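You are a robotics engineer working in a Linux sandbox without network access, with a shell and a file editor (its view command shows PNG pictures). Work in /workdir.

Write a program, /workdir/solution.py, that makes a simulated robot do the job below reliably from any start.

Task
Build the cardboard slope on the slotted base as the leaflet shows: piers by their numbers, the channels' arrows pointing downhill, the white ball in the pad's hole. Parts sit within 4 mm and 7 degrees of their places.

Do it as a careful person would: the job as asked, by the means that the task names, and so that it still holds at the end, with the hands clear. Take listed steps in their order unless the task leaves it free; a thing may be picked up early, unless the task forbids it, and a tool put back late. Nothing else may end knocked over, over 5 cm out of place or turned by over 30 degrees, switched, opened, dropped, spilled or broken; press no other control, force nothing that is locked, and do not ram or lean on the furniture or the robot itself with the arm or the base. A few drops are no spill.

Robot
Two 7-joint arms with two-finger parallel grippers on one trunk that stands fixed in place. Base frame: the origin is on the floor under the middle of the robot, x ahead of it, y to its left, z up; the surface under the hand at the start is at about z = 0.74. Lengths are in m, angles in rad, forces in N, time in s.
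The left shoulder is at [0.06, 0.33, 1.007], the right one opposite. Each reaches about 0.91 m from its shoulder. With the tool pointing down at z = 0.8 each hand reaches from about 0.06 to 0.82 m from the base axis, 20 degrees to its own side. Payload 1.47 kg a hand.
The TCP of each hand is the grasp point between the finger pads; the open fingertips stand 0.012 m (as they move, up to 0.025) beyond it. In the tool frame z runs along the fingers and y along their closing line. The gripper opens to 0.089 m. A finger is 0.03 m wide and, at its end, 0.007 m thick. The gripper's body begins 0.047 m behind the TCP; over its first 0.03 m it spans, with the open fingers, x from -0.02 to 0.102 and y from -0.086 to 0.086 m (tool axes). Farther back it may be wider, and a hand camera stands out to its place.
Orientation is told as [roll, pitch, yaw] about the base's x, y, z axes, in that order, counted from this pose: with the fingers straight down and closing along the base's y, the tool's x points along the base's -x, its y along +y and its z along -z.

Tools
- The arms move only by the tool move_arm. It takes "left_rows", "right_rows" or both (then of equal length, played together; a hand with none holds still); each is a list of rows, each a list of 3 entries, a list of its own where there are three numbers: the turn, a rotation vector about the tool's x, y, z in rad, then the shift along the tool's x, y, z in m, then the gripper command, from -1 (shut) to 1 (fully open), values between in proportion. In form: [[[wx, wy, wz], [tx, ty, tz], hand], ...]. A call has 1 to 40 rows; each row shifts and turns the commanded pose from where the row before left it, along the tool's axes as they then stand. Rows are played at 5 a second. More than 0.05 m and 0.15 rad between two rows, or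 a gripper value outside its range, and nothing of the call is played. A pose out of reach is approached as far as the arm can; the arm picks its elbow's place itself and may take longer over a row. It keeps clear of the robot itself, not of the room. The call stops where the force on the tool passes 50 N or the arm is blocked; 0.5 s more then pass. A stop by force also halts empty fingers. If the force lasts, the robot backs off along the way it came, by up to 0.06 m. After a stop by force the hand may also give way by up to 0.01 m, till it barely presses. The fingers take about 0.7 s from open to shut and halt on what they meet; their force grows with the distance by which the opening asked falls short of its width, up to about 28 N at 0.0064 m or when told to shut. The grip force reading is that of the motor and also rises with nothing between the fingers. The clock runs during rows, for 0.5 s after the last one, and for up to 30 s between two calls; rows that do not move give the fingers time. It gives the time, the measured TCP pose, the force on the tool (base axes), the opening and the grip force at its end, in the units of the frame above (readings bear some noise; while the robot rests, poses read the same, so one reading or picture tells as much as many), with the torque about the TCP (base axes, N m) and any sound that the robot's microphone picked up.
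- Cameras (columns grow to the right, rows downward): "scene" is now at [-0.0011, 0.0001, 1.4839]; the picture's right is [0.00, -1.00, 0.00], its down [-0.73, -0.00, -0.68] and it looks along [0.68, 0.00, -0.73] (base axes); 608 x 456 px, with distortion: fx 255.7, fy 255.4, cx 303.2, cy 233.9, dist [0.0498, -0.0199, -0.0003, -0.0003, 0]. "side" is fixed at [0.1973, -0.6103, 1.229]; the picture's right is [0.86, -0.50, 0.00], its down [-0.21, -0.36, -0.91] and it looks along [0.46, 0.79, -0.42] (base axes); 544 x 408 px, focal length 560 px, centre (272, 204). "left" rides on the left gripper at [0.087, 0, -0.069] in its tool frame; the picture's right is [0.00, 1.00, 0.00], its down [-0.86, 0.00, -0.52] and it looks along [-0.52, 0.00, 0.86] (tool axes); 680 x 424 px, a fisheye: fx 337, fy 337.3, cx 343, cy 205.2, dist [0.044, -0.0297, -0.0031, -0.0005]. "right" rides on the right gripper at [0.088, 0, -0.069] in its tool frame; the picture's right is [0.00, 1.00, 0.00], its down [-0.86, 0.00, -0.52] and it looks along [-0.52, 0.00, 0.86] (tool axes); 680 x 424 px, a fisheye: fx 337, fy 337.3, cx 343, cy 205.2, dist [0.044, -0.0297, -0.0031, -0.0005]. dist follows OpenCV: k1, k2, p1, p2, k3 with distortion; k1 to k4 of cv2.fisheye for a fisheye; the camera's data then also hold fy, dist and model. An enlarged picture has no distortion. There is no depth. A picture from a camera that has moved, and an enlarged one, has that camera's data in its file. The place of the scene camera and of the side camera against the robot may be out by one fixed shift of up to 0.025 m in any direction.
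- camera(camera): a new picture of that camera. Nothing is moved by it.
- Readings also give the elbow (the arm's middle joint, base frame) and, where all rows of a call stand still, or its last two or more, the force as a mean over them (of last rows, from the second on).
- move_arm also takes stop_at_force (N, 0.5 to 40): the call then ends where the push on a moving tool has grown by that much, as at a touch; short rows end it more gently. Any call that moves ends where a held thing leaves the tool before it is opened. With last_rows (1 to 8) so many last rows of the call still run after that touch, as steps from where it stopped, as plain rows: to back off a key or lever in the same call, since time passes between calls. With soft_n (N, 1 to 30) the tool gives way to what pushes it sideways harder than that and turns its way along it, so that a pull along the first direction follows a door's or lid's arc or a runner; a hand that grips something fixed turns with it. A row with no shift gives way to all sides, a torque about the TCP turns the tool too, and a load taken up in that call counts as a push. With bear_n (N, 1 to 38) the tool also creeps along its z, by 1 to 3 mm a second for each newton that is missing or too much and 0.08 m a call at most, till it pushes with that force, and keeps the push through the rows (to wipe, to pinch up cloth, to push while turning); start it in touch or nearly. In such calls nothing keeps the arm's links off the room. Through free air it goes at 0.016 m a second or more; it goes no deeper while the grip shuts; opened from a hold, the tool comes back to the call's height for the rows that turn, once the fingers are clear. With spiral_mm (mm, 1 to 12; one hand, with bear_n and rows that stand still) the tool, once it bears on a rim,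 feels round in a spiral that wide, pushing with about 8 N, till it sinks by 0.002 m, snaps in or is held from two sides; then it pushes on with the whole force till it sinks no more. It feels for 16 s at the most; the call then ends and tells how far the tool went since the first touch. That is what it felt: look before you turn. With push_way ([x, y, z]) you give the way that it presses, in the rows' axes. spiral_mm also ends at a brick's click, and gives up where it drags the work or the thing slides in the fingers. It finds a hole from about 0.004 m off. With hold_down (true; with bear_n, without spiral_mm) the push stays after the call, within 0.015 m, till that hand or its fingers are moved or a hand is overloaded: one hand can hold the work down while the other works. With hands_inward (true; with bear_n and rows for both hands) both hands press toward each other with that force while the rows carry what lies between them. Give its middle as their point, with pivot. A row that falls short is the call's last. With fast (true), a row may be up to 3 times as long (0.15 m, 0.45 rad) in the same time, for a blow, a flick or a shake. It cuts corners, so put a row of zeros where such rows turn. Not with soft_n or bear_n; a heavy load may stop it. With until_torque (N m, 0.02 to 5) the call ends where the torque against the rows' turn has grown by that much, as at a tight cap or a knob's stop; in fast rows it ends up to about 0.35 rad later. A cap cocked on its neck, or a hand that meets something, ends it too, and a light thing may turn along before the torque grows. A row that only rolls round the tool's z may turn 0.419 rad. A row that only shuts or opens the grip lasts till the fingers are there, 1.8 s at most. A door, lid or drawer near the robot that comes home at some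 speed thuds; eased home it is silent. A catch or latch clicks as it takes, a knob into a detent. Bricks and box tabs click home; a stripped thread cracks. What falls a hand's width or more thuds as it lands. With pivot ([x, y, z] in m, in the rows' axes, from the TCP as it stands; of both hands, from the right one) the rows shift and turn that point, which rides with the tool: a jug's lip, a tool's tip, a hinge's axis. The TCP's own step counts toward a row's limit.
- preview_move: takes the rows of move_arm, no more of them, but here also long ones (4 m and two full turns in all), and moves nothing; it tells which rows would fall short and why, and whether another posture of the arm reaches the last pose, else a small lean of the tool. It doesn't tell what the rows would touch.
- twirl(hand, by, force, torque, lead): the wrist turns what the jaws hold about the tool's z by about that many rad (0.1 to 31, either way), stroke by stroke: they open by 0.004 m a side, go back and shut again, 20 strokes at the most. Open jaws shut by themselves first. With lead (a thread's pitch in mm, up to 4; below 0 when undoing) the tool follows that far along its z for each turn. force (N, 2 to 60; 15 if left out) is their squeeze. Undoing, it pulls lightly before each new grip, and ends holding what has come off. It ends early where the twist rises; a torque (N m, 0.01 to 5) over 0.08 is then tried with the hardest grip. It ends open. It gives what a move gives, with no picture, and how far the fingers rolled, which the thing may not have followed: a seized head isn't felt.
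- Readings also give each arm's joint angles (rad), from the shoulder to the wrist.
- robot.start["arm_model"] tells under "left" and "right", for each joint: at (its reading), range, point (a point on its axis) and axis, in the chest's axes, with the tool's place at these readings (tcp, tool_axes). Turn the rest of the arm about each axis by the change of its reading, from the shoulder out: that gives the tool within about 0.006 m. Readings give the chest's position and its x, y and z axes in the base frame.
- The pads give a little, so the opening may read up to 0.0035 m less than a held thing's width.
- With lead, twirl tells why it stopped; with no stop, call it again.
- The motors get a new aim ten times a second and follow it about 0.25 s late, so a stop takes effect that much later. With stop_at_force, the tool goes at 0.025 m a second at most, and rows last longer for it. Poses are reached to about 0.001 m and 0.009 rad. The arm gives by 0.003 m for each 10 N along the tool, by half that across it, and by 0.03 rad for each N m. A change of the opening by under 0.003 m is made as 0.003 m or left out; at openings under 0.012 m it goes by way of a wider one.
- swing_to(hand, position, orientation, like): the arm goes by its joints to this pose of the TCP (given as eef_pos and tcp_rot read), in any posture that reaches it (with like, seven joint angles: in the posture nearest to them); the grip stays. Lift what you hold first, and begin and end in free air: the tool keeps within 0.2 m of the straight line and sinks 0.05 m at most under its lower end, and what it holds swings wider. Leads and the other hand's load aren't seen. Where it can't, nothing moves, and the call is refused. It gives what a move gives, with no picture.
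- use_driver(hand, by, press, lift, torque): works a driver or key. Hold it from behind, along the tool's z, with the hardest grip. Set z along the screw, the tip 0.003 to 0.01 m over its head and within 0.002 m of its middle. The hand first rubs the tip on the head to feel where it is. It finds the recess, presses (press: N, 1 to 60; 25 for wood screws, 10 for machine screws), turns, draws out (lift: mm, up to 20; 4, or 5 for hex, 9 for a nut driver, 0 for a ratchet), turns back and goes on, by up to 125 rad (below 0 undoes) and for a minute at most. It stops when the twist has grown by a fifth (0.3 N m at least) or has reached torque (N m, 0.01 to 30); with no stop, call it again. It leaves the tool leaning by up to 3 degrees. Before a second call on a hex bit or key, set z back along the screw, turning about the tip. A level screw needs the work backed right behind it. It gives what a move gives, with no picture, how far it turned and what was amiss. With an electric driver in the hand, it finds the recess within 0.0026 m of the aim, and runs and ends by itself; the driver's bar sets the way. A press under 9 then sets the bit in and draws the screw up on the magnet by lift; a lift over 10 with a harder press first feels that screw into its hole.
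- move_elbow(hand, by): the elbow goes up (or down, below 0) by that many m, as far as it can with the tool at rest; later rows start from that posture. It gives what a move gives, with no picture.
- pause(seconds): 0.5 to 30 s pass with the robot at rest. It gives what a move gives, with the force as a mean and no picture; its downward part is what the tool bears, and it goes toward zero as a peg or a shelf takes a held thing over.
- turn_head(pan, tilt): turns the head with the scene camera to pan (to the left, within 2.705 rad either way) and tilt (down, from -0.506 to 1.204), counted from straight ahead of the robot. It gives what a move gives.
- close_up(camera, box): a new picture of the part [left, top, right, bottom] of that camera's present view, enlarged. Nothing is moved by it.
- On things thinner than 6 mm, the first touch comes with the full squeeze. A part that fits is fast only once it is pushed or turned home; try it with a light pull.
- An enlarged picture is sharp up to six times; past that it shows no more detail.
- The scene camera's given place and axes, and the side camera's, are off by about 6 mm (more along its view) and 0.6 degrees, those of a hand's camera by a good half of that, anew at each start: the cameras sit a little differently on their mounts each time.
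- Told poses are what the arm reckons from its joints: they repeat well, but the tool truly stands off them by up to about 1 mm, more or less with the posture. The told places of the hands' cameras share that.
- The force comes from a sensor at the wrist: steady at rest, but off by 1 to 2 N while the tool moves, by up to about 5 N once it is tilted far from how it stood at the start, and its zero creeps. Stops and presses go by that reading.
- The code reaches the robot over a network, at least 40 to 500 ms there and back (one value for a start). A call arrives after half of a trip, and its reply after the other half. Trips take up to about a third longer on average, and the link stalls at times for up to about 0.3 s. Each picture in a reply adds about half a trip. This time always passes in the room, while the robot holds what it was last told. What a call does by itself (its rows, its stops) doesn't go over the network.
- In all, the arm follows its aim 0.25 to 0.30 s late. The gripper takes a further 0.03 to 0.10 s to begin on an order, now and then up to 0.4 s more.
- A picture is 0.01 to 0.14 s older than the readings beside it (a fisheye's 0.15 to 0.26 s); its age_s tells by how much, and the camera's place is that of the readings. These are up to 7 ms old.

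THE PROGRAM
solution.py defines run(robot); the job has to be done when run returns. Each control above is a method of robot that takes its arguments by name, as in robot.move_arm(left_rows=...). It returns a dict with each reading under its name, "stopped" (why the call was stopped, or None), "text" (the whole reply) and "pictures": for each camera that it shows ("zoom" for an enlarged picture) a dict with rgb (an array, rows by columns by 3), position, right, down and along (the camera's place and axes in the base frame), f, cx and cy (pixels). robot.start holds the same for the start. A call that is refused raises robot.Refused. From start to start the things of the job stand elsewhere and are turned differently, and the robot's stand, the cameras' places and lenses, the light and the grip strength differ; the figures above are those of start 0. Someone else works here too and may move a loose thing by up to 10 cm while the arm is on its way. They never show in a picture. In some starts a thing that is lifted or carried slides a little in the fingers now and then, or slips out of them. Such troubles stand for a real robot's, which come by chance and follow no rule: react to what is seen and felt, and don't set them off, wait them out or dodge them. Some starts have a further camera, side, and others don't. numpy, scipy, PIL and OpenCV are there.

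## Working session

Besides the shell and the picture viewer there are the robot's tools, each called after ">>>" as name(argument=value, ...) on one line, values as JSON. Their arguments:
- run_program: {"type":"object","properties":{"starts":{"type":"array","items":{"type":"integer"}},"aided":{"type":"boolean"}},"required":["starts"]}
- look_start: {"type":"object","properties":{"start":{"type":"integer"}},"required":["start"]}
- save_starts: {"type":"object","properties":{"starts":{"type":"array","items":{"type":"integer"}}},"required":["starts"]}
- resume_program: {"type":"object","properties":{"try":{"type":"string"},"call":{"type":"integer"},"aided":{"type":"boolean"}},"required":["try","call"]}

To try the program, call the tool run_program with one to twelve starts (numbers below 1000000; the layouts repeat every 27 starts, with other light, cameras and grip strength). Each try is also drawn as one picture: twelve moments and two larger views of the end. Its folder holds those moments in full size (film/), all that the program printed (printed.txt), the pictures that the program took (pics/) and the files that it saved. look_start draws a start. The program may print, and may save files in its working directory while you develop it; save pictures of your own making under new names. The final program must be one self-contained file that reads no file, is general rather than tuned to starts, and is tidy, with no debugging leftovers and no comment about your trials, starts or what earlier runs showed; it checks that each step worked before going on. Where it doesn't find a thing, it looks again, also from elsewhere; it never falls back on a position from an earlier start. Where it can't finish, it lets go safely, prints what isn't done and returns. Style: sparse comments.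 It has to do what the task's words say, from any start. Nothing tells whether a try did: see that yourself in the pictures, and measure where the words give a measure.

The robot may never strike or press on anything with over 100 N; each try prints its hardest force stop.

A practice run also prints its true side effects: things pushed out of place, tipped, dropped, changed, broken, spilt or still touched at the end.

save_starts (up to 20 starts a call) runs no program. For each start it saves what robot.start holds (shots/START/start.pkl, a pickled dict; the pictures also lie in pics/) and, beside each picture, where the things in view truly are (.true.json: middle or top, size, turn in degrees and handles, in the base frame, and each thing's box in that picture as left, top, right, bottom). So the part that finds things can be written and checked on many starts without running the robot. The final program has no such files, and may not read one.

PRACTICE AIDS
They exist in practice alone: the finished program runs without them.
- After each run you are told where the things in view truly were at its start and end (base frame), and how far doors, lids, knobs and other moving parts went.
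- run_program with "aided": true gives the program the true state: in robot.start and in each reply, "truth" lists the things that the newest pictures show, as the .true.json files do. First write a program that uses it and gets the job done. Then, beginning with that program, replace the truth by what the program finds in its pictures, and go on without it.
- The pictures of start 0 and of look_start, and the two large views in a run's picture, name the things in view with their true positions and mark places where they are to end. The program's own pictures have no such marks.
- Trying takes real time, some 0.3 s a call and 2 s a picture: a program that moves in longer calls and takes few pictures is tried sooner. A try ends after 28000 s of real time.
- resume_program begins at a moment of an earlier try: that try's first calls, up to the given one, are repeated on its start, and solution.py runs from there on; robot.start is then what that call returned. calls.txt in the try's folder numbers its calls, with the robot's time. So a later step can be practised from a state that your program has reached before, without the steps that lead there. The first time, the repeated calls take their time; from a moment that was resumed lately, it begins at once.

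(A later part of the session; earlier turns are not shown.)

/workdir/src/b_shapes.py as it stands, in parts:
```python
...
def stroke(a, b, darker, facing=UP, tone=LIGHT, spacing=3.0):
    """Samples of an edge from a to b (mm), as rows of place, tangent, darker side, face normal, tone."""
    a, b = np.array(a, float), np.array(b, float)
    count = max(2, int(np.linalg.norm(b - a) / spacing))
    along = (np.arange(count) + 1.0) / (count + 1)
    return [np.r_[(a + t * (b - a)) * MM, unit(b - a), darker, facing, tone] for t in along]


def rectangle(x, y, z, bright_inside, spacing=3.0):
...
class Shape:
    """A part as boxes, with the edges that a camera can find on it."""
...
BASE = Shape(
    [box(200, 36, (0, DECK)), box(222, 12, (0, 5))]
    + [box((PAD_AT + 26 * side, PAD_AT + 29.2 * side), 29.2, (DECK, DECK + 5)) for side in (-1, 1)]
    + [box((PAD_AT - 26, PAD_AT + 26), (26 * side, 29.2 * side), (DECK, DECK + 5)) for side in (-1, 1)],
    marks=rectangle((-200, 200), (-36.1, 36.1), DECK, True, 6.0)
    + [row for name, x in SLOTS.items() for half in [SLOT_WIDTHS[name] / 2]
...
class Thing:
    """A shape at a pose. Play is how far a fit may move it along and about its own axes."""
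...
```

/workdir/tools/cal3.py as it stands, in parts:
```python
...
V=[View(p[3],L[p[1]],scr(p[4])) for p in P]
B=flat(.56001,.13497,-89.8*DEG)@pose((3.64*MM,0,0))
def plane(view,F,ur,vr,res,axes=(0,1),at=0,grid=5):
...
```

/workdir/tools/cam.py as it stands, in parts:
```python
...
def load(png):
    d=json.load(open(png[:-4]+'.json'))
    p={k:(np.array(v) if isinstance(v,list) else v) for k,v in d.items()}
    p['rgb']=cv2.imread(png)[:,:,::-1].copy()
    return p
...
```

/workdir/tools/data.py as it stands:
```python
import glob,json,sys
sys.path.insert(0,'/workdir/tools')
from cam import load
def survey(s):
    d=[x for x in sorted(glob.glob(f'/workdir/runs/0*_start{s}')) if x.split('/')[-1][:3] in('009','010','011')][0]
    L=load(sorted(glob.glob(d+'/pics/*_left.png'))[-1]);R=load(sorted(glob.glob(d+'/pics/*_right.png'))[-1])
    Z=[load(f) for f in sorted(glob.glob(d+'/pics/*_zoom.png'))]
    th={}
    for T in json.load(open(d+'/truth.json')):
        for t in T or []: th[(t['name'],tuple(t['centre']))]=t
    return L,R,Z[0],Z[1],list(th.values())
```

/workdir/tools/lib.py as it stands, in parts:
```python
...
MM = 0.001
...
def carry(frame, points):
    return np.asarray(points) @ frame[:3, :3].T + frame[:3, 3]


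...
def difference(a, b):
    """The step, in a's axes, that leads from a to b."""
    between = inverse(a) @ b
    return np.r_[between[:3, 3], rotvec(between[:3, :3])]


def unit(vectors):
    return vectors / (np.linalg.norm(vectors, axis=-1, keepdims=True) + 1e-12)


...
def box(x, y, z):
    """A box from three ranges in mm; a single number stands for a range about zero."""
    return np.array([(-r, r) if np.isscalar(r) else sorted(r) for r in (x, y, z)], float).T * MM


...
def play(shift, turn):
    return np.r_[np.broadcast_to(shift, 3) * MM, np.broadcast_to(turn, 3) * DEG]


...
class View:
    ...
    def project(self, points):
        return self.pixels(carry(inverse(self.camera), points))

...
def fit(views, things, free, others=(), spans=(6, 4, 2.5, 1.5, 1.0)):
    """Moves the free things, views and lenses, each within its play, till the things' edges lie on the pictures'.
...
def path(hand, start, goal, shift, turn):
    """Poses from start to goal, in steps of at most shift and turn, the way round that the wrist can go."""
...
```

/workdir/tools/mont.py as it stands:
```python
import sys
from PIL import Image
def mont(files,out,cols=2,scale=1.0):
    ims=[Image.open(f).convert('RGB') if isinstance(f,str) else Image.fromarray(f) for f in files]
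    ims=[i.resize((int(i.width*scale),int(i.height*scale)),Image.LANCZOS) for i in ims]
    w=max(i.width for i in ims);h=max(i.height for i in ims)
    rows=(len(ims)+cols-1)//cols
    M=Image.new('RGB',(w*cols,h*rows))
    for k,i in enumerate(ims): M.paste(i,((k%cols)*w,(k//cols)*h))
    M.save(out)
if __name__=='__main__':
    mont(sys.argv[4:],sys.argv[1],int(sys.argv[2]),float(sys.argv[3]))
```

View /workdir/view/a.png

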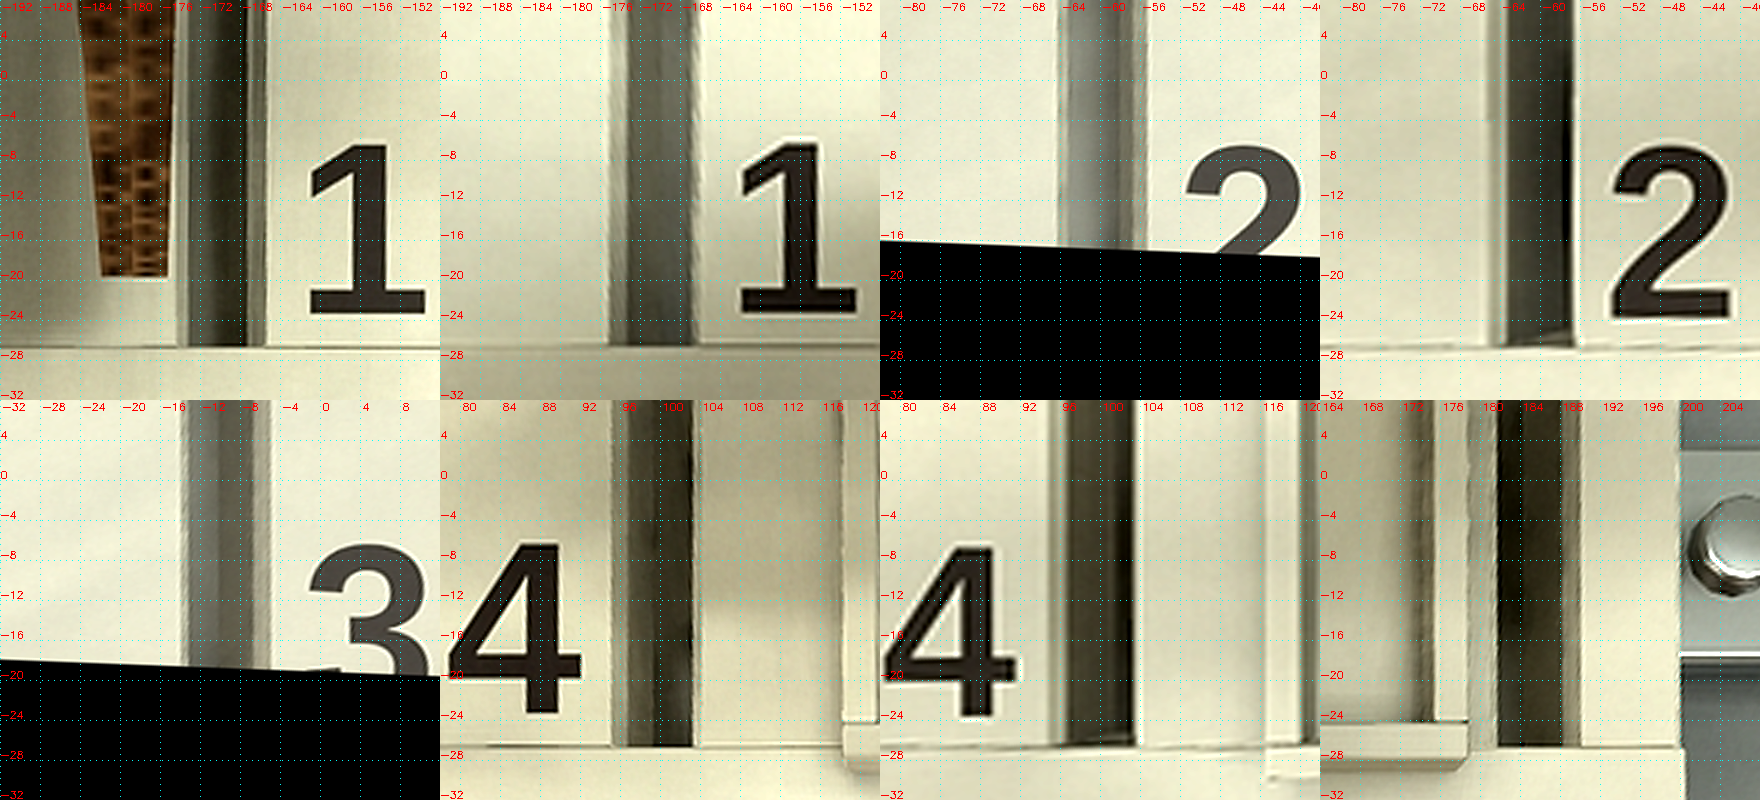

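```bash
cd /workdir/tools; cat > t3.py <<'E'
from cal3 import *
import cal3
base = Thing('base', BASE, B.copy())
def refit(v):
    base.frame=B.copy(); fit([v],[base],{v:play(2,0.3)},spans=(3,2,1.5,1)); return v
polys={}
for name,v,xr in (('1',V[15],(-164,-147)),('2',V[4],(-54.5,-38)),('3',V[4],(-4.5,12)),('4',V[2],(77,94))):
    refit(v); res=.05
    a=np.arange(xr[0],xr[1],res);b=np.arange(-25.5,-4,res);A,Bm=np.meshgrid(a,b)
    X=np.stack([A,Bm,A*0+18],-1)
    im=cv2.remap(np.ascontiguousarray(v.rgb[...,1]),v.project(carry(B,X*MM)).astype(np.float32),None,cv2.INTER_CUBIC)
    th=(np.percentile(im,5)+np.percentile(im,70))/2
    c=max(cv2.findContours((im<th).astype(np.uint8),cv2.RETR_EXTERNAL,cv2.CHAIN_APPROX_NONE)[0],key=cv2.contourArea)
    p=cv2.approxPolyDP(c,0.42/res,True)[:,0]*res+(xr[0],-25.5)
    polys[name]=p; print(name,len(p),cv2.contourArea(p.astype(np.float32),True))
def outline(p,z):
    rows=[]
    for a,b in zip(p,np.roll(p,-1,0)):
        t=unit(b-a); rows+=stroke((*a,z),(*b,z),(t[1],-t[0],0))
    return rows
dummy=[box(1,1,(-50,-49))]
T=[Thing(n,Shape(dummy,marks=outline(p,18)),B.copy()) for n,p in polys.items()]
frame=Thing('rim',Shape(dummy,marks=rectangle((-200,200),(-36.1,36.1),18,True,4)),B.copy())
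W=[V[i] for i in list(range(11))+[14,15]]
for v in W: refit(v)
np.set_printoptions(precision=2,suppress=True,linewidth=200)
for k in range(2):
    m=fit(W,T+[frame],{**{t:play((2,2,0),0) for t in T},**{v:play(1,0.1) for v in W}},spans=(2,1.5,1,1))
for t in T:
    d=difference(B,t.frame)[:2]*1000; print(t.name,round(t.fit,2),d)
    print([tuple(map(float,np.round(q+d,1))) for q in polys[t.name]])
print(frame.fit)
ims=[plane(v,B,(x-22,x+22),(-32,8),.1,at=18,grid=4) for v,x in ((V[15],-170),(V[0],-170),(V[14],-60),(V[4],-60),(V[14],-10),(V[2],100),(V[3],100),(V[2],186))]
mont(ims,'/workdir/view/a.png',4,.8)
E
python t3.py
```

```text
1 11 -84.21493450165144
2 19 -97.74500523090046
3 30 -97.62500432655216
4 11 -120.4074866700139
1 0.93 [-1.43 -0.09]
[(-162.3, -23.4), (-162.3, -21.0), (-158.3, -21.1), (-158.1, -9.5), (-162.2, -11.7), (-162.3, -9.3), (-158.2, -6.6), (-154.9, -6.6), (-155.0, -20.7), (-151.2, -21.0), (-151.0, -23.3)]
2 1.0 [0.39 0.21]
[(-52.2, -23.4), (-52.4, -21.2), (-51.5, -19.4), (-45.6, -13.7), (-44.3, -11.5), (-44.7, -9.6), (-46.3, -8.8), (-48.2, -9.3), (-49.3, -11.2), (-52.0, -11.1), (-51.6, -8.7), (-48.8, -6.6), (-45.5, -6.4), (-43.2, -7.0), (-41.1, -9.8), (-41.4, -13.0), (-48.6, -20.6), (-41.0, -20.8), (-40.8, -23.2)]
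3 1.0 [0.31 0.22]
[(2.5, -23.5), (-0.8, -22.0), (-2.3, -19.0), (0.7, -18.6), (1.4, -20.0), (2.9, -21.0), (5.8, -20.4), (6.4, -19.0), (6.2, -17.3), (4.8, -16.2), (2.1, -16.0), (1.9, -13.8), (5.1, -13.0), (5.9, -11.9), (5.8, -10.0), (3.8, -8.7), (2.1, -9.2), (0.9, -11.0), (-1.9, -10.8), (-1.2, -8.3), (0.3, -7.0), (5.1, -6.3), (7.5, -7.1), (9.1, -9.2), (8.8, -12.7), (5.9, -14.8), (9.1, -16.5), (9.6, -19.5), (9.1, -21.2), (7.6, -22.7)]
4 1.0 [ 1.06 -0.13]
[(87.8, -23.4), (87.5, -19.9), (80.0, -19.9), (80.0, -17.5), (87.0, -6.7), (90.6, -6.5), (90.8, -17.3), (93.1, -17.6), (93.1, -19.6), (90.8, -20.0), (90.8, -23.3)]
0.9785385794583547
```

View /workdir/view/a.png

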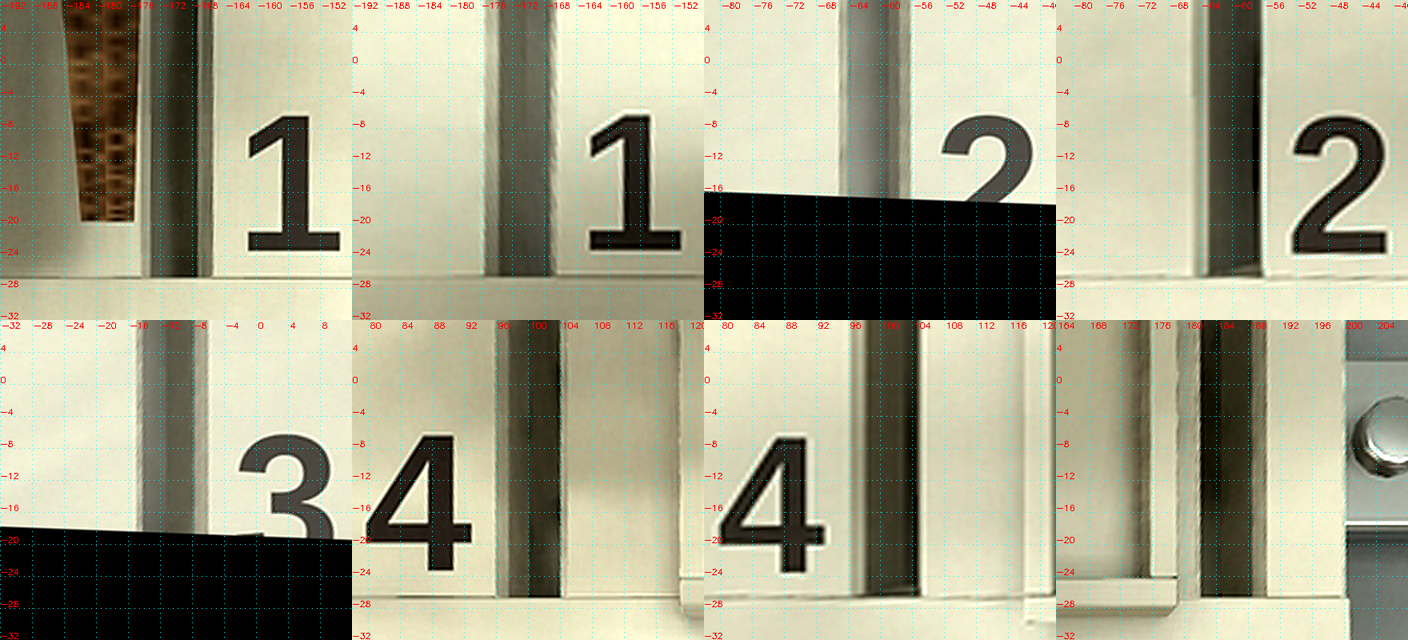

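```bash
cd /workdir
python - <<'E'
import sys,glob,json; sys.path.insert(0,'tools')
from data import survey
from mont import mont
import collections
names=collections.Counter()
for s in range(27):
    th={}
    for t in survey(s)[4]: th[(t['name'],tuple(t['centre']))]=t
    for f in glob.glob(f'shots/{s}/**/*.true.json',recursive=True):
        d=json.load(open(f)); d=d if isinstance(d,list) else d.get('things',[])
        for t in d: th[(t['name'],tuple(t['centre']))]=t
    for t in th.values(): names[(t['name'],tuple(t['size']),t.get('tilt'))]+=1
    if s%4==0: print(s,[(t['centre'],t['yaw']) for t in th.values() if 'leaf' in t['name'] or 'white ball' in t['name']])
for k,v in sorted(names.items(),key=str): print(k,v)
mont([p['rgb'] for s in (3,10,14,20,26) for p in survey(s)[:3]],'view/a.png',3,0.8)
E
```

```text
0 [([0.773, -0.197, 0.749], -22.0)]
4 [([0.832, -0.322, 0.749], -143.0), ([0.885, -0.07, 0.873], -92.0)]
8 [([0.716, -0.285, 0.749], -173.0)]
12 [([0.831, -0.296, 0.749], 63.0), ([0.87, 0.058, 0.873], -93.0)]
16 [([0.802, -0.24, 0.749], -48.0)]
20 [([0.629, -0.289, 0.749], 162.0)]
24 [([0.848, -0.276, 0.749], 83.0)]
('ball rest', (0.04, 0.04, 0.01), 0) 23
('card backstop', (0.006, 0.052, 0.06), 0) 27
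('card channel', (0.17, 0.03, 0.019), 0) 54
('card pier', (0.006, 0.052, 0.045), 0) 27
('card pier', (0.006, 0.052, 0.061), 0) 27
('card pier', (0.006, 0.052, 0.088), 0) 27
('card pier', (0.006, 0.052, 0.104), 0) 27
('cardboard slope leaflet', (0.42, 0.193, 0.265), 0) 10
('catch dish', (0.048, 0.048, 0.016), 0) 3
('metal spacer', (0.018, 0.018, 0.024), 0) 121
('orange ball', (0.019, 0.019, 0.019), 0) 51
('peg board', (0.19, 0.134, 0.018), 0) 2
('pier holder', (0.2, 0.072, 0.018), 0) 27
('target pad', (0.05, 0.05, 0.016), 0) 27
('tower base', (0.25, 0.08, 0.223), 0) 1
('white ball', (0.019, 0.019, 0.019), 0) 24
('white ball', (0.019, 0.019, 0.019), 136) 1
('white ball', (0.019, 0.019, 0.019), 27) 1
('white ball', (0.019, 0.019, 0.019), 62) 1
```

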